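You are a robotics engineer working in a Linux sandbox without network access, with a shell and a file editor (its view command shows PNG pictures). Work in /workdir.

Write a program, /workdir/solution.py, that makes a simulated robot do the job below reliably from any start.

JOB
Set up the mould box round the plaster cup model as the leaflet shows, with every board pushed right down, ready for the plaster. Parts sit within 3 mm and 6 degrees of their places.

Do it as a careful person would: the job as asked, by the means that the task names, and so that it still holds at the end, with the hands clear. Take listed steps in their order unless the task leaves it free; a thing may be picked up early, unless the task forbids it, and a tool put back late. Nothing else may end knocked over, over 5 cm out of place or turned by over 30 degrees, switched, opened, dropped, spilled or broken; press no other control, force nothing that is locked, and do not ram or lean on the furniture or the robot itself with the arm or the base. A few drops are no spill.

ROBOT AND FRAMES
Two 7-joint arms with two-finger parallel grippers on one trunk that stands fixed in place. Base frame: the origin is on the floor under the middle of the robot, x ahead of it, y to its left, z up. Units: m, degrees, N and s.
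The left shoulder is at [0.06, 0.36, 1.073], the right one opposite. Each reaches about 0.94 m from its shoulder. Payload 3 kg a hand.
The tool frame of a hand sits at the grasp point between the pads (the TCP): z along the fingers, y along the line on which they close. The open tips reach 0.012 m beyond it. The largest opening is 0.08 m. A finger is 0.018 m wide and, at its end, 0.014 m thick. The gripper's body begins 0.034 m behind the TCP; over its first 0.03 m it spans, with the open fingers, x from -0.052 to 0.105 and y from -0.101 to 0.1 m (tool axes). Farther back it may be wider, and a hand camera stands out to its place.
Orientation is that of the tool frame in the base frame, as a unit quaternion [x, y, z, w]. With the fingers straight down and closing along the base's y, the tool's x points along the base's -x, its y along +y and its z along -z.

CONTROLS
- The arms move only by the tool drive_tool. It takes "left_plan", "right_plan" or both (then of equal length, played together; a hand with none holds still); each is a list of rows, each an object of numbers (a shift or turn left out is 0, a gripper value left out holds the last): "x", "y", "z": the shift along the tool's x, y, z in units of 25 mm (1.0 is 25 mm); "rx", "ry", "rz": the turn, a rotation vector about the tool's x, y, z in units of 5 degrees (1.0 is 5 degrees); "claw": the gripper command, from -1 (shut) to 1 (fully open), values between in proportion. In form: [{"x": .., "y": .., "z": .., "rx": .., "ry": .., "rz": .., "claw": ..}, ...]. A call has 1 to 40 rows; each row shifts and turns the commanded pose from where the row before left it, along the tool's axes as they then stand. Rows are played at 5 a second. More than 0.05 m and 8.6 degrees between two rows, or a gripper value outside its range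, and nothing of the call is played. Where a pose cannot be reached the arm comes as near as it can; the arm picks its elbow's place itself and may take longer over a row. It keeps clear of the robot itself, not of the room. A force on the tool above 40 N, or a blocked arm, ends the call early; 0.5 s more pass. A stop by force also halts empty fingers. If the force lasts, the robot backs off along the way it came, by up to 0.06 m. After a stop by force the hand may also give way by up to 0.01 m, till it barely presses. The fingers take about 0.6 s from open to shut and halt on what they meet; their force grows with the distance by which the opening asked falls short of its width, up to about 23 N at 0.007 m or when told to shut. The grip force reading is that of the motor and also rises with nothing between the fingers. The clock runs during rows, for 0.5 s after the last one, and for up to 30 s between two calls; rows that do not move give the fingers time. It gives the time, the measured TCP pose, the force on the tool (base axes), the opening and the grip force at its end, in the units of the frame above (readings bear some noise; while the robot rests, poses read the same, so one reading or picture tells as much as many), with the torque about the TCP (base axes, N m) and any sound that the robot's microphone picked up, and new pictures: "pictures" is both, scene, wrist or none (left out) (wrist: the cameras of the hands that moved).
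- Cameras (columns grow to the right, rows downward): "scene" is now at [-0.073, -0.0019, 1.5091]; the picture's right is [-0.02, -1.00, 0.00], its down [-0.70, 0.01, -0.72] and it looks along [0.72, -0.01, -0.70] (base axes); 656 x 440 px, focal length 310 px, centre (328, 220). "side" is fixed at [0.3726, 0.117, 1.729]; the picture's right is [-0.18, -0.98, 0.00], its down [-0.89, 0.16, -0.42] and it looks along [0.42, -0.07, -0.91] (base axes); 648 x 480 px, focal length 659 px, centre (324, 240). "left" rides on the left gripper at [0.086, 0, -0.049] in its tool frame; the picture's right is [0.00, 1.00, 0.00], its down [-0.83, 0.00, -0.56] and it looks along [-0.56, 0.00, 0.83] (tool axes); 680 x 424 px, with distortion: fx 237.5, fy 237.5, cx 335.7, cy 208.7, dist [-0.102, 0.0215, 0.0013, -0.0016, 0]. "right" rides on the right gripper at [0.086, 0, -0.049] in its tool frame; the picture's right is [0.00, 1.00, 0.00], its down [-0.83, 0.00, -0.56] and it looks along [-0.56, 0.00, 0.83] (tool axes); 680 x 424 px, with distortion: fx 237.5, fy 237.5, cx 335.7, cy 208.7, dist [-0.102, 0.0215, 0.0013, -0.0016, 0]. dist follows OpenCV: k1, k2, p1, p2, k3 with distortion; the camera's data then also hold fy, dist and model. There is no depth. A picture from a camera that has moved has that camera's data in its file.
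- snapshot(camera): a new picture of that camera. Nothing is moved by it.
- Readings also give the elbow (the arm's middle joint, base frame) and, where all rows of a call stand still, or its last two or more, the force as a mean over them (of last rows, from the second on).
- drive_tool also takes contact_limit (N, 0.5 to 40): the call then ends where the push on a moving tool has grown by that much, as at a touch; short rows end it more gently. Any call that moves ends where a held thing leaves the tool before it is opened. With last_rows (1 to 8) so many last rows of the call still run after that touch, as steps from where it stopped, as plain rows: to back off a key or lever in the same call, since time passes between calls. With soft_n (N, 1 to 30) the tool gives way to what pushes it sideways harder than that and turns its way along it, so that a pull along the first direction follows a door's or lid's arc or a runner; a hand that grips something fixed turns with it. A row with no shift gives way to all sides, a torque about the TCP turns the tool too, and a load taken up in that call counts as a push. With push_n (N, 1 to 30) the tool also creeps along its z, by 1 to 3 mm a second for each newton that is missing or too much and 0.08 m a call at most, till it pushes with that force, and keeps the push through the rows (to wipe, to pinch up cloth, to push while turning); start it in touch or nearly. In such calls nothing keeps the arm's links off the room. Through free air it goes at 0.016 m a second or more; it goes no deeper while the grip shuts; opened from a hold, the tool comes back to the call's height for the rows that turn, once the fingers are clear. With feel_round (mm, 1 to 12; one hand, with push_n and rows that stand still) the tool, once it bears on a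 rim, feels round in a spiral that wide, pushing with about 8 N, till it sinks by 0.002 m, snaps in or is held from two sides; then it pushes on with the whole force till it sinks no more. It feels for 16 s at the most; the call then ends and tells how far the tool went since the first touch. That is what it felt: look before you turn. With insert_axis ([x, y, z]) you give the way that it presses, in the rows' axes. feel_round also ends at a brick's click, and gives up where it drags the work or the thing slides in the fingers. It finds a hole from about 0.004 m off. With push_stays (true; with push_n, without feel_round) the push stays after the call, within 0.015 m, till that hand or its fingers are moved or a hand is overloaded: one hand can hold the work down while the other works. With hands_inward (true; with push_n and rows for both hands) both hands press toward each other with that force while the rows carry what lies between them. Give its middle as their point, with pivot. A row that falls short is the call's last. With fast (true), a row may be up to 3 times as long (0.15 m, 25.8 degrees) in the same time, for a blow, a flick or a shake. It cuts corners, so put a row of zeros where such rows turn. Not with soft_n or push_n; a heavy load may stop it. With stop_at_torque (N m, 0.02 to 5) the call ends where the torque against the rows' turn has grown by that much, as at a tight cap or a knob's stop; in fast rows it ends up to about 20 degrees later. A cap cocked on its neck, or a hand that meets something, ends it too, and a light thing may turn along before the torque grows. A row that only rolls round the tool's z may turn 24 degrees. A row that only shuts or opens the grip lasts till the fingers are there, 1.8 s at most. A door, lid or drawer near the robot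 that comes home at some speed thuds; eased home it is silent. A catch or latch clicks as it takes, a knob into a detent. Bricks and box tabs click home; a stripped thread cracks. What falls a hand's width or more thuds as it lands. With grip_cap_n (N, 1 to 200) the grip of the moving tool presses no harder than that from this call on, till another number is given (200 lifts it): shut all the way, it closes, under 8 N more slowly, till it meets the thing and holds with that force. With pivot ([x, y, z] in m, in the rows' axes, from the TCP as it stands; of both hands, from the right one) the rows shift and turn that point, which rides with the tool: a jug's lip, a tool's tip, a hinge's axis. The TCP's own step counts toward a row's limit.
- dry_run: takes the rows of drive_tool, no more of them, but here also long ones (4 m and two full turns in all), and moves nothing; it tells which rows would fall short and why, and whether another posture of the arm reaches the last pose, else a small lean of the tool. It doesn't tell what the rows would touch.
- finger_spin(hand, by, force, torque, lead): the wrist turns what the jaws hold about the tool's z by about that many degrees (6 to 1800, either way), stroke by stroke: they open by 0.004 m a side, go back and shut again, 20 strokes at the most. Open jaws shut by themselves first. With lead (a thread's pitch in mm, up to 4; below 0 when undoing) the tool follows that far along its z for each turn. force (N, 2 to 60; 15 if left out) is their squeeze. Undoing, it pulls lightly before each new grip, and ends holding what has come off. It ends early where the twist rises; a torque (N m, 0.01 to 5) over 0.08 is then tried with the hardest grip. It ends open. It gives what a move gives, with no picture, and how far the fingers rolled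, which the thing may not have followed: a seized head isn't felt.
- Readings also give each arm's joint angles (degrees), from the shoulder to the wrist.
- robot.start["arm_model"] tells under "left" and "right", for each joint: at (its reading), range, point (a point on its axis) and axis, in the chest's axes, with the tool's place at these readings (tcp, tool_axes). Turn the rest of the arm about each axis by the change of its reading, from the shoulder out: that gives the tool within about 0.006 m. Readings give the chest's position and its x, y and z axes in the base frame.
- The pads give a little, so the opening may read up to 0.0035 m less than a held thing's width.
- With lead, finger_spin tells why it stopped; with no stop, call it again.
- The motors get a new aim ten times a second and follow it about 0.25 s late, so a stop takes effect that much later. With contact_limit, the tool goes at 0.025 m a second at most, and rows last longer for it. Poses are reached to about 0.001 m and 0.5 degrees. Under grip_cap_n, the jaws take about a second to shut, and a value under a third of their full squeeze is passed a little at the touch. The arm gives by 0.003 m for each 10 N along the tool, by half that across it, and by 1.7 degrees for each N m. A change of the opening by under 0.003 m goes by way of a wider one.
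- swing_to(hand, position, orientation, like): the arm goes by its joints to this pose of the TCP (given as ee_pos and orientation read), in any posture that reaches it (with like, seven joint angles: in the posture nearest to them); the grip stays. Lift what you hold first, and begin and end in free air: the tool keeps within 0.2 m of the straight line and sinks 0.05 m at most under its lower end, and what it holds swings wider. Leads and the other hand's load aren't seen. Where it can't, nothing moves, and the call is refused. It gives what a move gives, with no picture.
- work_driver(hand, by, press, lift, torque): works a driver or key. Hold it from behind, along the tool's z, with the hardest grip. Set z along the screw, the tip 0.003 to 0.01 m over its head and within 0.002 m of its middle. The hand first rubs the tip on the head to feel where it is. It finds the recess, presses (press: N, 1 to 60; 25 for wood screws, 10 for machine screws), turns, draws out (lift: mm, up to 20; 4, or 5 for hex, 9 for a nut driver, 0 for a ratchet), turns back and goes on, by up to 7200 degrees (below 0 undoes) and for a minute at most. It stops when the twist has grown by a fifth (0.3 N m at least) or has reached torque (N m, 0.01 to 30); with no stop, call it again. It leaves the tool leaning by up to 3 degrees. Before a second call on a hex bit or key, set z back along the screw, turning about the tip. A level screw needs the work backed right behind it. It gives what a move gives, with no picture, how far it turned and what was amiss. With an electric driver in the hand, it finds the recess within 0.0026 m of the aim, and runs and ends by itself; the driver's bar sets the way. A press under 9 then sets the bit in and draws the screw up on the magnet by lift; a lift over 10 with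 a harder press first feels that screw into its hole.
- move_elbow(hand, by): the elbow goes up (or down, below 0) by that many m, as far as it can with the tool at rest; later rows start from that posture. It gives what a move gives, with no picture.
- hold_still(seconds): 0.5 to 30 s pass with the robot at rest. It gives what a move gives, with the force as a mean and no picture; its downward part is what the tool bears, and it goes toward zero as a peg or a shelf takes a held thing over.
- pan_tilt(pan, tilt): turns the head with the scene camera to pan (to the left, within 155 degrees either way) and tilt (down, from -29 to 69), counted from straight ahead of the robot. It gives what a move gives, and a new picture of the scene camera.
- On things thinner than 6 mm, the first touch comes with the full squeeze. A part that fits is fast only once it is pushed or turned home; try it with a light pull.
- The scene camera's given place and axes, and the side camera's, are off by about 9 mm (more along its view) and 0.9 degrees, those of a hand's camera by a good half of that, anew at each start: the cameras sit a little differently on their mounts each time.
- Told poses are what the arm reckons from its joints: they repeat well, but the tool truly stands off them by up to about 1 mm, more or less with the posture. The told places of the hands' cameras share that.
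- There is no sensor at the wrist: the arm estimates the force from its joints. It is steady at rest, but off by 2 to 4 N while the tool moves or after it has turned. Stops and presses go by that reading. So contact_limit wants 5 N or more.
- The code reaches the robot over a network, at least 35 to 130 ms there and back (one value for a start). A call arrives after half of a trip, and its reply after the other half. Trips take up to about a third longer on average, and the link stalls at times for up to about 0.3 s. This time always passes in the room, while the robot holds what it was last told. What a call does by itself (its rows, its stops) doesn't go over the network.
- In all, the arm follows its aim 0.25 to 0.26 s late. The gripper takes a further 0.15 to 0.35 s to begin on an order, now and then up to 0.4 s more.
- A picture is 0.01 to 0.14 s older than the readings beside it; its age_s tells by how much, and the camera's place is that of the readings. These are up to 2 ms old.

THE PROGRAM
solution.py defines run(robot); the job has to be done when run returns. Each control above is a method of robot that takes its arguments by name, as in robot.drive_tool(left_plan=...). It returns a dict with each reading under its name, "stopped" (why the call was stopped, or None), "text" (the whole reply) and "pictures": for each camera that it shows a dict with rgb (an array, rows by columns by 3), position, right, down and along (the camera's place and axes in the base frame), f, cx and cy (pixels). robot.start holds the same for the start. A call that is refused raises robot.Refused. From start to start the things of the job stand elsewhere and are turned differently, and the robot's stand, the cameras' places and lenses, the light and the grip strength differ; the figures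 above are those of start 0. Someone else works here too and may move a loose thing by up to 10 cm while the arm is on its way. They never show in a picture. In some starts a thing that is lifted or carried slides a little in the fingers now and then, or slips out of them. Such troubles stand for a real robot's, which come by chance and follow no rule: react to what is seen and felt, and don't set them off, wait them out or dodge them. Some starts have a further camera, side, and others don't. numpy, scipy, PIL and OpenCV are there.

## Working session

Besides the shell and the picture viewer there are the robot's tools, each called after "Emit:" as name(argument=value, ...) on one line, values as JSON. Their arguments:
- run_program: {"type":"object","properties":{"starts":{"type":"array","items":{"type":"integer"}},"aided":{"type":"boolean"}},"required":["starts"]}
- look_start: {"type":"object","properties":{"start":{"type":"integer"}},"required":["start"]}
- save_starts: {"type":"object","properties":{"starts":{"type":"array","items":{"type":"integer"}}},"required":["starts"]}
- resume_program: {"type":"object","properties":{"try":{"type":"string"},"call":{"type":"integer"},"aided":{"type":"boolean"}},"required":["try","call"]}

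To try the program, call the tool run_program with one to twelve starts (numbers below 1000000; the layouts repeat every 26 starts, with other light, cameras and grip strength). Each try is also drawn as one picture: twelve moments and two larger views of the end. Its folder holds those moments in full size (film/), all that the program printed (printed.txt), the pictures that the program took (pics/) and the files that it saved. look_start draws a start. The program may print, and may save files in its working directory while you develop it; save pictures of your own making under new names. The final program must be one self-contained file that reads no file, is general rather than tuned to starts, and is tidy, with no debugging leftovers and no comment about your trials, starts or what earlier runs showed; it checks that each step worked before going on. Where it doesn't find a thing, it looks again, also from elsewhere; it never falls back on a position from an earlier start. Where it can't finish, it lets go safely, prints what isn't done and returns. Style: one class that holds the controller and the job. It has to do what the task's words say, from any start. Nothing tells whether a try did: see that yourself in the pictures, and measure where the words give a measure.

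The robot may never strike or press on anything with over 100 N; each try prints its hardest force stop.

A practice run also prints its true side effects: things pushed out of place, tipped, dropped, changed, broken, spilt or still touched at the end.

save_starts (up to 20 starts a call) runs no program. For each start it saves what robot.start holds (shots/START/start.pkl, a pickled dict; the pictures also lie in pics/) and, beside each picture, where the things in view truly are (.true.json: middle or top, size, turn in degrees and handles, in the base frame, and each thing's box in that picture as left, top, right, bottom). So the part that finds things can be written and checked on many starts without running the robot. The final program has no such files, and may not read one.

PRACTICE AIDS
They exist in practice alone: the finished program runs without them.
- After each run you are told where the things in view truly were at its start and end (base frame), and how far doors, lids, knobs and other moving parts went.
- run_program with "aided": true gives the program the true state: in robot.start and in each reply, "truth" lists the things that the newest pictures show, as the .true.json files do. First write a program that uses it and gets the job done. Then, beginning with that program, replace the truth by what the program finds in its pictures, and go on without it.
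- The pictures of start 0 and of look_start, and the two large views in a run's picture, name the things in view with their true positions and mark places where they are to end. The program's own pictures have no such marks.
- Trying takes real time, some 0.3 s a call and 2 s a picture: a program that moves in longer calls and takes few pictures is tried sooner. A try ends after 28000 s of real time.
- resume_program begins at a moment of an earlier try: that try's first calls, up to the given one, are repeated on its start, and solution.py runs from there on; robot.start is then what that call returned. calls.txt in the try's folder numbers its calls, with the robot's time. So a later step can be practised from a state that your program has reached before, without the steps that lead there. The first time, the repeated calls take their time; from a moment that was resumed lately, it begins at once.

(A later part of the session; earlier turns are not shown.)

```bash
cd /workdir && ls && wc -l src/*.py dev/*.py && cat src/a_head.py
```

```text
dev
pics
runs
shots
solution.py
src
start0
summ.py
  222 src/a_head.py
  126 src/b_motion.py
  244 src/c_vision.py
   55 dev/ba0.py
   50 dev/base.py
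   38 dev/ex1.py
   23 dev/ex2.py
   33 dev/ex3.py
   25 dev/ex4.py
   18 dev/mont.py
   25 dev/survey1.py
   21 dev/vis0.py
  880 total
"""Set up the mould box round the plaster cup model, in the leaflet's order.

Lengths are in metres and angles in degrees. A pose is a 4 x 4 matrix in the base frame.
A part's own frame has its origin in the middle of its underside, with z up.
"""
from itertools import combinations, product
from types import SimpleNamespace as Record

import cv2
import numpy as np
from scipy.ndimage import distance_transform_edt, gaussian_filter, map_coordinates
from scipy.optimize import least_squares
from scipy.spatial.transform import Rotation

TABLE = 0.74
PLATE_HALF, PLATE_THICK = 0.09, 0.024
PLATE_TOP = TABLE + PLATE_THICK
GROOVE_AT, GROOVE_WIDTH, GROOVE_HALF, GROOVE_DEPTH = 0.0595, 0.0097, 0.0803, 0.008
PIN_AT, PIN_HEIGHT = 0.0375, 0.008
SPINDLE_RADIUS, SPINDLE_HEIGHT = 0.006, 0.034
BOARD_HALF, BOARD_THICK, BEVEL = 0.08, 0.009, 0.0007
RACK_FLOOR, RACK_HEIGHT, RACK_PITCH = 0.006, 0.022, 0.037
LEAFLET_LEAN, LEAFLET_HEIGHT = 25.0, 0.27

# Round parts: (radius, height) of their outline from the bottom up.
ROUND = {
    'key': [(0.0093, 0.0), (0.0093, 0.009), (0.0084, 0.0118), (0.0066, 0.0140), (0.0036, 0.0156), (0.001, 0.016)],
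    'collar': [(0.0293, 0.0), (0.0293, 0.0112), (0.0285, 0.012)],
    'cup': [(0.027, 0.0), (0.0268, 0.012), (0.0255, 0.024), (0.0225, 0.036), (0.0175, 0.045)],
    'ring': [(0.0148, 0.0), (0.0148, 0.0092), (0.014, 0.010)],
}
CUP_PIN = [(0.004, 0.045), (0.004, 0.051), (0.003, 0.052)]
# Boards: height, and their cuts as (place along the board, depth); a depth below 0 is cut from below.
BOARD = {
    'pale': (0.085, [(-GROOVE_AT, 0.0425), (GROOVE_AT, 0.0425)]),
    'dark': (0.085, [(-GROOVE_AT, -0.0425), (0.0, 0.008), (GROOVE_AT, -0.0425)]),
    'bar': (0.034, [(-GROOVE_AT, -0.004), (GROOVE_AT, -0.004)]),
}

HANDS = ('left', 'right')
WRIST_BACK, WRIST_OFFSET, ARM_LENGTH = 0.207, 0.088, 0.719
TURN_MIDDLE, TURN_RANGE = {'left': -45.0, 'right': 45.0}, 150.0
OPEN = 0.08
HIGH = 1.05


def pose(place=(0.0, 0.0, 0.0), yaw=0.0, pitch=0.0):
    """A frame at this place, turned about the vertical and then about its own y."""
    cy, sy, cp, sp = np.cos(np.radians(yaw)), np.sin(np.radians(yaw)), np.cos(np.radians(pitch)), np.sin(np.radians(pitch))
    return np.array([[cy * cp, -sy, cy * sp, place[0]], [sy * cp, cy, sy * sp, place[1]],
                     [-sp, 0.0, cp, place[2]], [0.0, 0.0, 0.0, 1.0]])


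def hand_pose(place, yaw=0.0, tilt=0.0):
    """Fingers down, the camera looking toward yaw; a tilt above 0 leans the fingertips that way."""
    return pose(place, yaw, 180.0 - tilt)


def rigid(place, matrix):
    out = np.eye(4)
    out[:3, :3], out[:3, 3] = matrix, place
    return out


def nudge(step):
    """The frame for a shift (first three numbers) and a rotation vector (last three)."""
    return rigid(step[:3], Rotation.from_rotvec(step[3:]).as_matrix())


def inverse(frame):
    return rigid(-frame[:3, :3].T @ frame[:3, 3], frame[:3, :3].T)


def apply(frame, points):
    return np.asarray(points) @ frame[:3, :3].T + frame[:3, 3]


def shifted(frame, shift):
    return rigid(frame[:3, 3] + shift, frame[:3, :3])


def raised(frame, height):
    return shifted(frame, (0.0, 0.0, height))


def yaw_of(frame):
    return np.degrees(np.arctan2(-frame[0, 1], frame[1, 1]))


def wrap(angle, period=360.0):
    return (angle + period / 2) % period - period / 2


def heading(angle):
    return np.array([np.cos(np.radians(angle)), np.sin(np.radians(angle)), 0.0])


def unit(vectors):
    return vectors / np.maximum(np.linalg.norm(vectors, axis=-1, keepdims=True), 1e-12)


def ramp(value, zero, one):
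    return np.clip((value - zero) / (one - zero), 0.0, 1.0)


def corners(low, high):
    return np.array(list(product(*zip(low, high))))


def finger_boxes(opening):
    """Both fingers as boxes (low corner, high corner) in the tool frame."""
    half = opening / 2
    steps = [(0.0092, 0.0, 0.0145, -0.008, 0.012), (0.0095, 0.006, 0.020, -0.018, -0.008),
             (0.0105, 0.003, 0.027, -0.036, -0.018)]
    boxes = []
    for wide, inner, outer, top, tip in steps:
        boxes.append(((-wide, half + inner, top), (wide, half + outer, tip)))
        boxes.append(((-wide, -half - outer, top), (wide, -half - inner, tip)))
    return boxes


def body_boxes():
    """The gripper's body, its camera and the wrist as boxes in the tool frame."""
    return [((-0.022, -0.102, -0.06), (0.022, 0.102, -0.034)), ((-0.033, -0.104, -0.13), (0.033, 0.104, -0.06)),
            ((-0.054, -0.02, -0.10), (-0.02, 0.02, -0.04)), ((0.072, -0.018, -0.09), (0.113, 0.018, -0.055)),
            ((0.083, -0.018, -0.06), (0.10, 0.018, -0.043)), ((0.03, -0.01, -0.10), (0.08, 0.01, -0.062)),
            ((-0.06, -0.09, -0.28), (0.06, 0.09, -0.11))]


def part_boxes(kind):
    """A part as boxes in its own frame."""
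    if kind in ROUND:
        rings = ROUND[kind] + (CUP_PIN if kind == 'cup' else [])
        return [((-r, -r, z0), (r, r, z1)) for (r, z0), (_, z1) in zip(rings, rings[1:]) if z1 > z0]
    height, cuts = BOARD[kind]
    spans, start = [], -BOARD_HALF
    for at, depth in cuts:
        spans.append((start, at - GROOVE_WIDTH / 2, 0.0, height))
        start = at + GROOVE_WIDTH / 2
        spans.append((at - GROOVE_WIDTH / 2, start, max(0.0, -depth), height - max(0.0, depth)))
    spans.append((start, BOARD_HALF, 0.0, height))
    return [((x0, -BOARD_THICK / 2, z0), (x1, BOARD_THICK / 2, z1)) for x0, x1, z0, z1 in spans]


def hidden(eye, points, solids, margin):
    """Which points lie behind one of the solids, each a frame with its boxes."""
    out = np.zeros(len(points), bool)
    for frame, boxes in solids:
        back = inverse(frame)
        start = apply(back, eye)
        way = apply(back, points) - start
        way[np.abs(way) < 1e-9] = 1e-9
        for low, high in boxes:
            a, b = (np.array(low) - margin - start) / way, (np.array(high) + margin - start) / way
            enter, leave = np.minimum(a, b).max(1), np.maximum(a, b).min(1)
            out |= (enter < leave) & (enter < 1.0) & (leave > 0.0)
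    return out


def plate_edges(eye):
    """Points on the edges of the plate's top, their direction, and the side that looks brighter."""
    rows = []
    beside = np.r_[np.linspace(-0.05, 0.05, 26), -0.077, -0.073, -0.069, 0.069, 0.073, 0.077]
    for quarter in range(4):
        turn = pose((0.0, 0.0, PLATE_THICK), 90.0 * quarter)
        edge = [(GROOVE_AT + side * GROOVE_WIDTH / 2, y, side) for side in (-1, 1) for y in beside]
        edge += [(GROOVE_HALF, side * GROOVE_AT + y, 1) for side in (-1, 1) for y in (-0.002, 0.0, 0.002)]
        if eye @ turn[:3, 0] < PLATE_HALF:
            edge += [(PLATE_HALF, y, 1) for y in np.linspace(-0.085, 0.085, 30)]
        edge = np.array(edge)
        rows.append((apply(turn, edge * (1, 1, 0)), np.tile(turn[:3, 1], (len(edge), 1)), edge[:, 2:] * turn[:3, 0]))
    return [np.vstack(column) for column in zip(*rows)]


def round_edges(rings, eye, count=48):
    """Points on the outline of a round body as seen from the eye, their direction, and the way out."""
    angle = np.linspace(0, 2 * np.pi, 90, endpoint=False)
    skin = np.vstack([np.c_[r * np.cos(angle), r * np.sin(angle), np.full(len(angle), z)] for r, z in rings])
    along = unit(skin.mean(0) - eye)
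    across = unit(np.cross(along, (0.31, 0.53, 0.79)))
    flat = (skin - eye) @ np.c_[across, np.cross(along, across)] / ((skin - eye) @ along)[:, None]
    order = cv2.convexHull((flat * 1000).astype(np.float32), returnPoints=False)[:, 0]
    order = np.r_[order, order[0]]
    run = np.r_[0, np.cumsum(np.linalg.norm(np.diff(flat[order], axis=0), axis=1))]
    at = (np.arange(count) + 0.5) / count * run[-1]
    points = np.stack([np.interp(at, run, skin[order, axis]) for axis in range(3)], 1)
    tangents = unit(np.diff(skin[order], axis=0))[np.searchsorted(run, at) - 1]
    return points, tangents, points - skin.mean(0)


def board_edges(kind, eye):
    """Points on the outline of a board as seen from the eye, their direction, and the way out."""
    height, cuts = BOARD[kind]
    x, y, z = np.eye(3)
    half = GROOVE_WIDTH / 2
    rims = [(side * BOARD_HALF * x, side * BOARD_HALF * x + height * z, side * x) for side in (-1, 1)]
    knees = []
    for level, up in ((height, 1), (0.0, -1)):
        mine = [(at, abs(depth)) for at, depth in cuts if depth * up > 0]
        stops = [-BOARD_HALF] + [at + side * half for at, _ in mine for side in (-1, 1)] + [BOARD_HALF]
        for a, b in zip(stops[::2], stops[1::2]):
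            rims.append((a * x + level * z, b * x + level * z, up * z))
            knees += [(a * x + level * z, -x, up * z), (b * x + level * z, x, up * z)]
        for (at, depth), side in product(mine, (-1, 1)):
            mouth = (at + side * half) * x + level * z
            rims.append((mouth, mouth - up * depth * z, -side * x))
    edges = [(a + side * BOARD_THICK / 2 * y, b + side * BOARD_THICK / 2 * y, face, side * y)
             for a, b, face in rims for side in (-1, 1)]
    edges += [(knee - BOARD_THICK / 2 * y, knee + BOARD_THICK / 2 * y, first, second) for knee, first, second in knees]
    rows = []
    for a, b, first, second in edges:
        if ((eye - a) @ first > 0) == ((eye - a) @ second > 0):
            continue
        length = np.linalg.norm(b - a)
        count = max(5, int(length / 0.004))
        spare = min(0.0025, length / 3)
        points = a + np.linspace(spare, length - spare, count)[:, None] * unit(b - a)
        out = unit(np.cross(b - a, points - eye))
        out *= np.sign(out @ (first + second))[:, None]
        rows.append((points + BEVEL * (out - first - second), np.tile(unit(b - a), (count, 1)), out))
    return [np.vstack(column) for column in zip(*rows)]
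```

```bash
cd /workdir && cat src/b_motion.py && cat dev/survey1.py
```

```text
class MouldBox:
    """The controller of the two arms, and the job."""

    def __init__(self, robot):
        self.robot = robot
        self.reading = dict(robot.start)
        chest = rigid(robot.start['chest position'], np.array(robot.start['chest axes']).T)
        self.shoulder = {hand: apply(chest, robot.start['arm_model'][hand]['point'][1]) for hand in HANDS}
        self.aim = {hand: self.tool(hand) for hand in HANDS}
        self.told_mount = {hand: inverse(self.tool(hand)) @ self.told_camera(robot.start['pictures'][hand])
                           for hand in HANDS}
        self.mount = dict(self.told_mount)
        self.white = {}
        self.plate = None
        self.leaflet = None
        self.parts = []
        self.views = []

    # ------------------------------------------------------------------ moving

    def call(self, control, **arguments):
        reply = getattr(self.robot, control)(**arguments)
        self.reading.update(reply)
        return reply

    def tool(self, hand):
        """The measured pose of a hand."""
        return rigid(self.reading[hand + '_ee_pos'], Rotation.from_quat(self.reading[hand + '_orientation']).as_matrix())

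    def opening(self, hand):
        return self.reading[hand + '_opening']

    def force(self, hand):
        return np.array(self.reading[hand + '_ft_force'])

    def azimuth(self, hand, place):
        return np.degrees(np.arctan2(place[1] - self.shoulder[hand][1], place[0] - self.shoulder[hand][0]))

    def wrist_turn(self, hand, frame):
        """The hand's yaw counted from the way the arm points, on the side to which the wrist can turn."""
        return wrap(yaw_of(frame) - self.azimuth(hand, frame[:3, 3]) - TURN_MIDDLE[hand]) + TURN_MIDDLE[hand]

    def slack(self, hand, frame):
        """How far the arm is from being stretched at this pose."""
        way = frame[:3, 3] - WRIST_BACK * frame[:3, 2] - self.shoulder[hand]
        along = way @ frame[:3, 2]
        return ARM_LENGTH - np.hypot(along, np.sqrt(max(way @ way - along ** 2, 0.0)) - WRIST_OFFSET)

    def between(self, hand, start, goal, step=0.04, turn=8.0):
        """The poses of a straight move, which turns the way round that the wrist allows."""
        yaws = [self.wrist_turn(hand, end) + self.azimuth(hand, end[:3, 3]) for end in (start, goal)]
        leans = [pose(yaw=-yaw)[:3, :3] @ end[:3, :3] for yaw, end in zip(yaws, (start, goal))]
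        lean = Rotation.from_matrix(leans[0].T @ leans[1]).as_rotvec()
        shift = goal[:3, 3] - start[:3, 3]
        angle = abs(yaws[1] - yaws[0]) + np.degrees(np.linalg.norm(lean))
        count = int(np.ceil(max(np.linalg.norm(shift) / step, angle / turn, 1.0)))
        return [pose(start[:3, 3] + t * shift, yaws[0] + t * (yaws[1] - yaws[0]))
                @ rigid((0, 0, 0), leans[0] @ Rotation.from_rotvec(t * lean).as_matrix())
                for t in np.arange(1, count + 1) / count]

    @staticmethod
    def rows(start, path):
        out = []
        for here, there in zip([start] + path, path):
            step = inverse(here) @ there
            turn = Rotation.from_matrix(step[:3, :3]).as_rotvec(degrees=True)
            out.append(dict(zip(('x', 'y', 'z', 'rx', 'ry', 'rz'), map(float, np.r_[step[:3, 3] / 0.025, turn / 5.0]))))
        return out

    def move(self, hand, *goals, step=0.04, turn=8.0, rest=1, opening=None, **options):
        """Go through these poses. Returns why the move was stopped, or None."""
        path = []
        for goal in goals:
            path += self.between(hand, path[-1] if path else self.aim[hand], goal, step, turn)
        path += [goals[-1]] * rest
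        rows = self.rows(self.aim[hand], path)
        if opening is not None:
            rows[0]['claw'] = float(np.clip(2 * opening / OPEN - 1, -1, 1))
        for first in range(0, len(rows), 40):
            stopped = self.call('drive_tool', **{hand + '_plan': rows[first:first + 40]}, **options)['stopped']
            if stopped:
                self.aim[hand] = self.tool(hand)
                return stopped
        self.aim[hand] = goals[-1]
        return None

    def miss(self, hand, goal):
        """What the hand lacks to be at the goal: shift, and turn in degrees, in base axes."""
        tool = self.tool(hand)
        return goal[:3, 3] - tool[:3, 3], Rotation.from_matrix(goal[:3, :3] @ tool[:3, :3].T).as_rotvec(degrees=True)

    def settle(self, hand, goal, near=0.0006, square=0.35, tries=4):
        """In free air, take out what is left of the error, on those axes where it is over a step's half."""
        for _ in range(tries):
            shift, turn = self.miss(hand, goal)
            shift, turn = shift * (np.abs(shift) > near), turn * (np.abs(turn) > square)
            if not (shift.any() or turn.any()):
                break
            self.aim[hand] = rigid(goal[:3, 3] - shift, Rotation.from_rotvec(-turn, degrees=True).as_matrix() @ goal[:3, :3])
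            self.move(hand, goal)

    def go(self, hand, *goals, **options):
        """A move through free air. Returns whether the hand has arrived."""
        if self.move(hand, *goals, **options):
            return False
        self.settle(hand, goals[-1], near=0.002, square=1.0, tries=2)
        shift, turn = self.miss(hand, goals[-1])
        return np.linalg.norm(shift) < 0.005 and np.linalg.norm(turn) < 2.5

    def set_fingers(self, hand, opening):
        self.call('drive_tool', **{hand + '_plan': [{'claw': float(np.clip(2 * opening / OPEN - 1, -1, 1))}]})

    def within_reach(self, hand, frame, spare=0.025):
        """This pose, drawn in toward the shoulder as far as is needed."""
        while self.slack(hand, frame) < spare:
            frame = shifted(frame, -0.005 * heading(self.azimuth(hand, frame[:3, 3])))
        return frame

    def park(self, hand):
        """Take a hand up and back to its own side."""
        side = np.sign(self.shoulder[hand][1])
        home = hand_pose(np.r_[self.shoulder[hand][:2] + (0.36, 0.02 * side), HIGH + 0.02])
        here = self.aim[hand]
        if np.linalg.norm(here[:3, 3] - home[:3, 3]) > 0.01:
            self.go(hand, self.within_reach(hand, raised(here, max(0.0, HIGH - here[2, 3])), 0.005), home, step=0.048)

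import pickle
def run(robot):
    m = MouldBox(robot)
    log = dict(start={k: v for k, v in robot.start.items()}, views=[])
    v = m.make_view('scene', robot.start['pictures']['scene'])
    m.plate = m.spot_plate(v)
    c = m.plate[:3, 3]
    print('plate', c, yaw_of(m.plate))
    def shot(h, goal, tag):
        goal = m.within_reach(h, goal)
        ok = m.go(h, goal, rest=2)
        v = m.look(h); v.tag = tag; log['views'].append(v)
        if not ok: print(h, tag, 'not reached', m.miss(h, goal))
    for h, o, s in (('left', 'right', 1), ('right', 'left', -1)):
        m.park(o)
        here = m.aim[h]; m.go(h, raised(here, max(0, HIGH - here[2, 3])))
        for dx, dy, yaw in ((-0.14, 0.18, 0), (-0.04, 0.14, -15), (-0.2, 0.0, 0), (-0.08, -0.03, -10)):
            shot(h, hand_pose((c[0] + dx, c[1] + s * dy, 1.03), s * yaw), 'high')
        a = m.azimuth(h, c)
        for z, yaw, tilt in ((0.93, 0, 0), (0.88, 60, 0), (0.88, -60, 0), (0.87, 0, 18), (0.90, 0, -12)):
            shot(h, hand_pose((c[0], c[1], z), a + yaw + 20 * s, tilt), 'low')
    m.park('right')
    log['views'].append(m.look('scene'))
    pickle.dump(log, open('log.pkl', 'wb'))
```

```bash
cd /workdir && cat src/c_vision.py; cat dev/mont.py
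```

```text
    # ------------------------------------------------------------------ cameras

    @staticmethod
    def told_camera(picture):
        axes = Rotation.from_matrix(np.c_[picture['right'], picture['down'], picture['along']]).as_matrix()
        return rigid(picture['position'], axes)

    def make_view(self, camera, picture):
        view = Record(camera=camera, rgb=picture['rgb'], told=self.told_camera(picture),
                      focal=np.array([picture['f'], picture.get('fy', picture['f'])]),
                      centre=np.array([picture['cx'], picture['cy']]),
                      dist=np.array(picture.get('dist', np.zeros(5)), float), tool=None)
        if camera in HANDS:
            view.tool, view.opening = self.tool(camera), self.opening(camera)
        return view

    def look(self, camera):
        return self.make_view(camera, self.call('snapshot', camera=camera)['pictures'][camera])

    def camera_pose(self, view):
        return view.told if view.tool is None else view.tool @ self.mount[view.camera]

    def eye(self, view):
        return self.camera_pose(view)[:3, 3]

    def project(self, view, points, camera=None):
        """Pixels of base-frame points; what is behind or far beside the camera lands outside the picture."""
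        local = apply(inverse(self.camera_pose(view) if camera is None else camera), points)
        depth = np.maximum(local[..., 2], 1e-6)
        x, y = np.clip(local[..., 0] / depth, -3, 3), np.clip(local[..., 1] / depth, -3, 3)
        k1, k2, p1, p2, k3 = view.dist
        r2 = x * x + y * y
        gain = 1 + r2 * (k1 + r2 * (k2 + r2 * k3))
        bent = np.stack([x * gain + 2 * p1 * x * y + p2 * (r2 + 2 * x * x),
                         y * gain + p1 * (r2 + 2 * y * y) + 2 * p2 * x * y], -1)
        return bent * view.focal + view.centre

    def rays(self, view, pixels):
        """Unit directions in the base frame through these pixels."""
        lens = np.array([[view.focal[0], 0, view.centre[0]], [0, view.focal[1], view.centre[1]], [0, 0, 1]])
        flat = cv2.undistortPointsIter(np.array(pixels, float).reshape(-1, 1, 2), lens, view.dist, None, None,
                                       (cv2.TERM_CRITERIA_COUNT, 30, 0))[:, 0]
        return unit(np.c_[flat, np.ones(len(flat))]) @ self.camera_pose(view)[:3, :3].T

    def clear_pixels(self, view):
        """1 where the picture shows the room, 0 where it shows the hand's own fingers."""
        mask = np.ones(view.rgb.shape[:2], np.float32)
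        if view.tool is not None:
            for low, high in finger_boxes(view.opening):
                pixels = self.project(view, apply(view.tool, corners(np.array(low) - 0.003, np.array(high) + 0.003)))
                cv2.fillConvexPoly(mask, cv2.convexHull(pixels.round().astype(np.int32)), 0.0)
        return mask

    @staticmethod
    def grid(middle, half, cell, height):
        """Points of a level square, as rows along y and columns along x."""
        steps = np.arange(-round(half / cell), round(half / cell) + 1) * cell
        x, y = np.meshgrid(middle[0] + steps, middle[1] + steps)
        return np.stack([x, y, np.full_like(x, height)], -1)

    def sample(self, view, points, *images):
        """The images' values where these gridded points appear; 0 outside the picture."""
        pixels = self.project(view, points).astype(np.float32)
        return [cv2.remap(image, pixels[..., 0], pixels[..., 1], cv2.INTER_LINEAR) for image in images]

    def measure_white(self, view, middle):
        """The table's colour in this camera, against which the others are judged."""
        pixels, = self.sample(view, self.grid(middle, 0.2, 0.005, TABLE), view.rgb.astype(np.float32))
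        pixels = pixels[pixels.sum(-1) > 0]
        bright = pixels[pixels.min(1) > 0.75 * np.percentile(pixels.min(1), 90)]
        return np.median(bright, axis=0)

    def colour(self, view, name):
        """How much each pixel looks like the named material, from 0 to 1."""
        rgb = cv2.GaussianBlur(view.rgb.astype(np.float32), (0, 0), 0.7) / self.white[view.camera].astype(np.float32)
        red, green, blue = np.moveaxis(np.log(rgb + 0.04), -1, 0)
        warm, cool, light = red - green, blue - green, rgb.max(-1)
        if name == 'plate':
            return ramp(warm, -0.08, -0.18) * ramp(cool, 0.22, 0.12) * ramp(cool, -0.35, -0.25)
        raise KeyError(name)

    # ------------------------------------------------------------------ fitting models to pictures

    def find_edges(self, view, edges, solids, reach, material):
        """Look across each model edge for the picture's edge: (which were found, their pixels, their normals).

        With a material image, the edge is the one at which that material ends; without, one that gets brighter.
        """
        points, tangents, outward = edges
        pixels = self.project(view, points)
        along = unit(self.project(view, points + 1e-4 * tangents) - pixels)
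        normal = np.c_[along[:, 1], -along[:, 0]]
        normal *= np.sign(((self.project(view, points + 1e-4 * unit(outward)) - pixels) * normal).sum(1))[:, None]
        steps = np.arange(-reach - 2.0, reach + 2.01, 0.5)
        spots = pixels[:, None, None] + steps[:, None, None] * normal[:, None, None] \
            + np.array([-1.0, 0.0, 1.0])[:, None] * along[:, None, None]

        def across(image):
            return map_coordinates(image, (spots[..., 1], spots[..., 0]), order=1, mode='nearest').mean(2)

        smooth = cv2.GaussianBlur(view.rgb.astype(np.float32), (0, 0), 0.8)
        profile = np.stack([across(smooth[..., channel]) for channel in range(3)], -1)
        slope = (profile[:, 2:] - profile[:, :-2]) / (profile.mean((1, 2))[:, None, None] + 20.0)
        slope = gaussian_filter(slope, (0, 1.0, 0), mode='nearest')[:, 3:-3]
        if material is None:
            strength = slope.mean(-1)
            score = np.sqrt(np.maximum(strength, 0.0))
        else:
            strength = np.linalg.norm(slope, axis=-1) / np.sqrt(3)
            match = across(material)
            score = np.sqrt(strength) * match[:, :-8] * (1.0 - 0.7 * match[:, 8:])
        steps = steps[4:-4]
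        peak = (strength[:, 1:-1] >= strength[:, 2:]) & (strength[:, 1:-1] > strength[:, :-2])
        score = score[:, 1:-1] * peak * (1.0 - 0.5 * (steps[1:-1] / reach) ** 2)
        each, best = np.arange(len(points)), score.argmax(1) + 1
        before, top, after = (strength[each, best + side] for side in (-1, 0, 1))
        offset = steps[best] + 0.25 * (before - after) / np.minimum(before - 2 * top + after, -1e-9)
        size = np.array(view.rgb.shape[1::-1])
        fingers = [(view.tool, finger_boxes(view.opening))]
        seen = ((pixels > 4) & (pixels < size - 5)).all(1) & ~hidden(self.eye(view), points, fingers + solids, 0.001)
        return seen, seen & (score.max(1) > 0.08) & (top > 0.012), pixels + offset[:, None] * normal, normal

    def fit(self, views, place, shapes, spread, reaches, solids=(), mounts=None):
        """Fit a model to the pictures.

        place(numbers) is the model's pose, and mounts(numbers) the camera's pose on the hand if that is sought too.
        Each shape is a function of the eye that gives edges, with the material inside them.
        spread tells how far the numbers may be from 0. Returns them, and the share of the edges in view that fit.
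        """
        spread = np.array(spread)
        numbers = np.zeros(len(spread))
        materials = {(id(view), name): name and self.colour(view, name) for view in views for _, name in shapes}
        for reach in reaches:
            frame, found, in_view = place(numbers), [], 0
            for view, (shape, name) in product(views, shapes):
                points, tangents, outward = shape(apply(inverse(frame), self.eye(view)))
                edges = apply(frame, points), tangents @ frame[:3, :3].T, outward @ frame[:3, :3].T
                seen, good, pixels, normal = self.find_edges(view, edges, list(solids), reach, materials[id(view), name])
                found.append((view, points[good], pixels[good], normal[good]))
                in_view += seen.sum()

            def errors(scaled):
                frame = place(scaled * spread)
                mount = mounts and mounts(scaled * spread)
                return np.concatenate([
                    ((self.project(view, apply(frame, points), None if mount is None else view.tool @ mount) - pixels)
                     * normal).sum(1) for view, points, pixels, normal in found])

            scale = max(0.5, reach / 5)

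            def softened(scaled):
                error = errors(scaled) / scale
                return np.r_[np.sign(error) * np.sqrt(np.log1p(error ** 2)), scaled]

            numbers = least_squares(softened, numbers / spread, max_nfev=25, diff_step=None).x * spread
            if mounts:
                self.mount[views[0].camera] = mounts(numbers)
        close = int((np.abs(errors(numbers / spread)) < 1.0).sum())
        return Record(numbers=numbers, frame=place(numbers), count=close, share=close / max(in_view, 1))

    # ------------------------------------------------------------------ the plate

    def spot_plate(self, view):
        """Where a green square of the plate's size lies on the table in a far view, or None."""
        cell, middle = 0.006, np.array([0.65, 0.0, TABLE])
        points = self.grid(middle, 0.7, cell, PLATE_TOP)
        self.white[view.camera] = np.median(view.rgb[view.rgb.min(-1) > np.percentile(view.rgb.min(-1), 80)], axis=0)
        green, = self.sample(view, points, self.colour(view, 'plate'))
        best = (0.35, None)
        for yaw in range(0, 90, 10):
            far = np.abs(apply(pose(yaw=-yaw), self.grid((0, 0), 0.18, cell, 0.0))).max(-1)
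            inside, around = far < PLATE_HALF, (far > PLATE_HALF + 0.015) & (far < PLATE_HALF + 0.045)
            score = cv2.filter2D(green, -1, (inside / inside.sum() - around / around.sum()).astype(np.float32))
            if score.max() > best[0]:
                best = (score.max(), pose(points.reshape(-1, 3)[score.argmax()] - (0, 0, PLATE_THICK), yaw))
        return best[1]

    def search_plate(self, view, guess, span, yaws, lifts=(0.0,)):
        """The pose near the guess at which the plate's edges best meet those of the picture."""
        cell = 0.001
        green = self.colour(view, 'plate')
        shade = np.log(cv2.GaussianBlur(view.rgb[..., 1].astype(np.float32), (0, 0), 0.7) + 15.0)
        near_green = cv2.dilate(cv2.GaussianBlur(green, (0, 0), 1.0), np.ones((5, 5))) * self.clear_pixels(view)
        points, _, outward = plate_edges(apply(inverse(guess), self.eye(view)))
        seen = ~hidden(self.eye(view), apply(guess, points), self.solids(on_plate=True), 0.001)
        best = (-np.inf, guess)
        for lift in lifts:
            level = self.grid(guess[:3, 3], span + 0.13, cell, guess[2, 3] + PLATE_THICK + lift)
            flat, weight = self.sample(view, level, shade, near_green)
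            slopes = np.gradient(cv2.GaussianBlur(flat, (0, 0), 1.0))[::-1]
            damp = cv2.erode(weight, np.ones((2, 2))) / (np.hypot(*slopes) + 0.04)
            slopes = [cv2.GaussianBlur(slope * damp, (0, 0), 1.0) for slope in slopes]
            for yaw in yaws:
                turn = pose(yaw=yaw_of(guess) + yaw)
                column, row = (apply(turn, points[seen])[:, :2] / cell + 130).round().astype(int).T
                score = 0.0
                for slope, lean in zip(slopes, apply(turn, outward[seen]).T):
                    kernel = np.zeros((261, 261), np.float32)
                    np.add.at(kernel, (row, column), lean)
                    score = score + cv2.matchTemplate(slope, kernel, cv2.TM_CCORR)
                if score.max() > best[0]:
                    row, column = np.unravel_index(score.argmax(), score.shape)
                    best = (score.max(), shifted(turn, level[row + 130, column + 130] - (0, 0, PLATE_THICK)))
        return best[1]

    def fit_plate(self, view, guess, sink=0.001):
        return self.fit([view], lambda n: shifted(guess, n[:3]) @ pose(yaw=n[3]), [(plate_edges, None)],
                        (0.01, 0.01, sink, 3.0), (4, 2.5, 2), self.solids(on_plate=True))

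    def solids(self, on_plate=False):
        return []

    def calibrate(self, views):
        """Find how a hand's camera truly sits, from its views of the plate."""
        hand = views[0].camera
        told, start = self.told_mount[hand], self.plate
        sightings = []
        for view in views:
            self.mount[hand] = told
            rough = self.search_plate(view, start, 0.03, np.arange(-3, 3.1, 1.5), np.arange(-0.015, 0.016, 0.005))
            fit = self.fit([view], lambda n: rough @ nudge(n), [(plate_edges, None)],
                           (0.01, 0.01, 0.01, 0.02, 0.02, 0.05), (5, 3, 2), self.solids(on_plate=True))
            if fit.share > 0.5 and fit.count > 80:
                sightings.append((view, inverse(view.tool @ told) @ fit.frame))
        if len(sightings) < 3:
            return False
        marks = corners((-0.07, -0.07, PLATE_THICK), (0.07, 0.07, PLATE_THICK))

        def plate(n):
            return shifted(pose((*start[:2, 3], TABLE), yaw_of(start) + n[3]), n[:3])

        def errors(n):
            gaps = [apply(view.tool @ told @ nudge(n[4:]) @ seen, marks) - apply(plate(n), marks) for view, seen in sightings]
            return np.r_[np.ravel(gaps) / 0.001, n[2] / 0.0005, n[4:] / 0.01]

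        first = least_squares(errors, np.zeros(10), loss='soft_l1', x_scale=0.01).x
        self.mount[hand] = told @ nudge(first[4:])
        fit = self.fit([view for view, _ in sightings], lambda n: plate(np.r_[first[:2] + n[:2], n[2], first[3] + n[3]]),
                       [(plate_edges, None)], (0.01, 0.01, 0.0001, 3.0) + (0.01,) * 6, (4, 2.5, 2),
                       self.solids(on_plate=True), mounts=lambda n: told @ nudge(first[4:] + n[4:]))
        self.plate = fit.frame
        self.last_fit = fit
        return fit.share > 0.6
import sys
from PIL import Image, ImageDraw
# usage: mont.py out cols scale rot files...
out, cols, sc, rot = sys.argv[1], int(sys.argv[2]), float(sys.argv[3]), int(sys.argv[4])
ims=[]
for f in sys.argv[5:]:
    box=None
    if '@' in f: f,b=f.split('@'); box=tuple(map(int,b.split(',')))
    im=Image.open(f).convert('RGB')
    if box: im=im.crop(box)
    if rot: im=im.rotate(rot,expand=True)
    im=im.resize((int(im.width*sc),int(im.height*sc)),Image.BICUBIC)
    ImageDraw.Draw(im).text((4,4),f.split('/')[-1],fill=(255,0,255))
    ims.append(im)
w=max(i.width for i in ims);h=max(i.height for i in ims)
W=Image.new('RGB',(w*cols,h*((len(ims)+cols-1)//cols)))
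for i,im in enumerate(ims): W.paste(im,((i%cols)*w,(i//cols)*h))
W.save(out)
```

View /workdir/start0/pics/000_side.png

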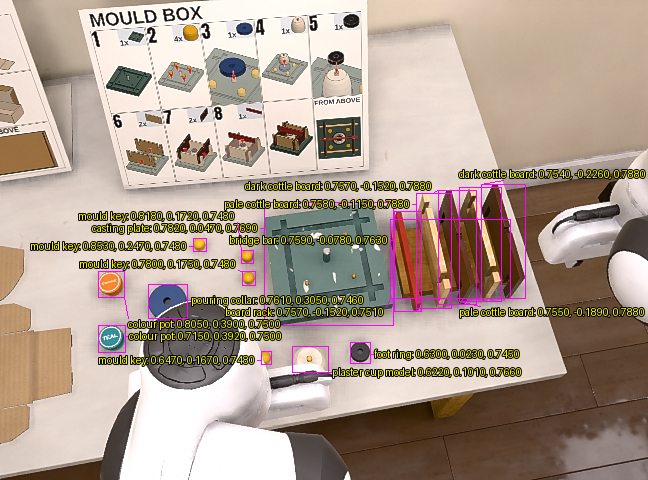

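```bash
cd /workdir && ls runs runs/007_start0 runs/007_start0/pics | head -70; cat shots/0/pics/000_scene.true.json | head -c 2500
```

```text
runs:
003_start0
004_start8
005_start0
006_start0
007_start0
007_start1
007_start11
007_start12
007_start14
007_start18
007_start20
007_start21
007_start22
007_start24
007_start4
007_start8

runs/007_start0:
calls.txt
film
film.png
log.pkl
pics
printed.txt
solution.py

runs/007_start0/pics:
000_left.json
000_left.png
000_right.json
000_right.png
000_scene.json
000_scene.png
000_side.json
000_side.png
004_left.json
004_left.png
007_left.json
007_left.png
009_left.json
009_left.png
011_left.json
011_left.png
014_left.json
014_left.png
016_left.json
016_left.png
019_left.json
019_left.png
021_left.json
021_left.png
023_left.json
023_left.png
028_right.json
028_right.png
031_right.json
031_right.png
033_right.json
033_right.png
035_right.json
035_right.png
038_right.json
038_right.png
040_right.json
040_right.png
043_right.json
043_right.png
045_right.json
045_right.png
{"time_s": 0.0, "things": [{"name": "casting plate", "centre": [0.782, 0.047, 0.769], "size": [0.18, 0.18, 0.058], "yaw": -91.0, "tilt": 0, "foot_top_z": [0.74, 0.798], "box": [284, 188, 336, 226]}, {"name": "mould key", "centre": [0.647, 0.167, 0.748], "size": [0.019, 0.019, 0.016], "yaw": -118.0, "tilt": 0, "foot_top_z": [0.74, 0.756], "box": [272, 232, 278, 238]}, {"name": "mould key", "centre": [0.78, 0.175, 0.748], "size": [0.019, 0.019, 0.016], "yaw": -90.0, "tilt": 0, "foot_top_z": [0.74, 0.756]}, {"name": "mould key", "centre": [0.853, 0.247, 0.748], "size": [0.019, 0.019, 0.016], "yaw": -115.0, "tilt": 0, "foot_top_z": [0.74, 0.756]}, {"name": "mould key", "centre": [0.818, 0.172, 0.748], "size": [0.019, 0.019, 0.016], "yaw": -67.0, "tilt": 0, "foot_top_z":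 [0.74, 0.756]}, {"name": "pouring collar", "centre": [0.761, 0.305, 0.746], "size": [0.059, 0.059, 0.012], "yaw": -82.0, "tilt": 0, "foot_top_z": [0.74, 0.752], "box": [233, 207, 248, 220]}, {"name": "plaster cup model", "centre": [0.622, 0.101, 0.766], "size": [0.054, 0.054, 0.052], "yaw": -95.0, "tilt": 0, "foot_top_z": [0.74, 0.792], "box": [285, 228, 302, 247]}, {"name": "foot ring", "centre": [0.63, 0.023, 0.745], "size": [0.03, 0.03, 0.01], "yaw": -92.0, "tilt": 0, "foot_top_z": [0.74, 0.75], "box": [313, 234, 322, 242]}, {"name": "pale cottle board", "centre": [0.758, -0.115, 0.788], "size": [0.16, 0.009, 0.085], "yaw": -2.0, "tilt": 0, "foot_top_z": [0.746, 0.831], "box": [353, 179, 360, 226]}, {"name": "dark cottle board", "centre": [0.757, -0.152, 0.788], "size": [0.16, 0.009, 0.085], "yaw": -2.0, "tilt": 0, "foot_top_z": [0.746, 0.831], "box": [363, 178, 371, 226]}, {"name": "pale cottle board", "centre": [0.755, -0.189, 0.788], "size": [0.16, 0.009, 0.085], "yaw": -2.0, "tilt": 0, "foot_top_z": [0.746, 0.831], "box": [372, 178, 382, 226]}, {"name": "dark cottle board", "centre": [0.754, -0.226, 0.788], "size": [0.16, 0.009, 0.085], "yaw": -2.0, "tilt": 0, "foot_top_z": [0.746, 0.831], "box": [382, 178, 394, 226]}, {"name": "bridge bar", "centre": [0.759, -0.078, 0.763], "size": [0.16, 0.009, 0.034], "yaw": -2.0, "tilt": 0, "foot_top_z": [0.746, 0.78], "box": [343, 190, 348, 226]}, {"name": "board rack", "centre": [0.757, -0.152, 0.751], "size": [0.18, 0.11, 0.022], "yaw": -92.0, "tilt": 0, "foot_top_z": [0.74, 0.762], "box": [340, 197, 393, 222]}, {"name": "colour pot", "centre": [0.715, 0.392, 0.75], "size": [0.037, 0.037, 0.021], "yaw": -84.0, "tilt": 0, "foot_top_z": [0.74, 0.761
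```

```bash
cd /workdir && python dev/mont.py /tmp/m.png 3 0.75 0 runs/007_start0/pics/0{04,07,09,11,14,16,19,21,23}_left.png runs/007_start0/pics/0{28,31,33}_right.png
```

```text
(no output)
```

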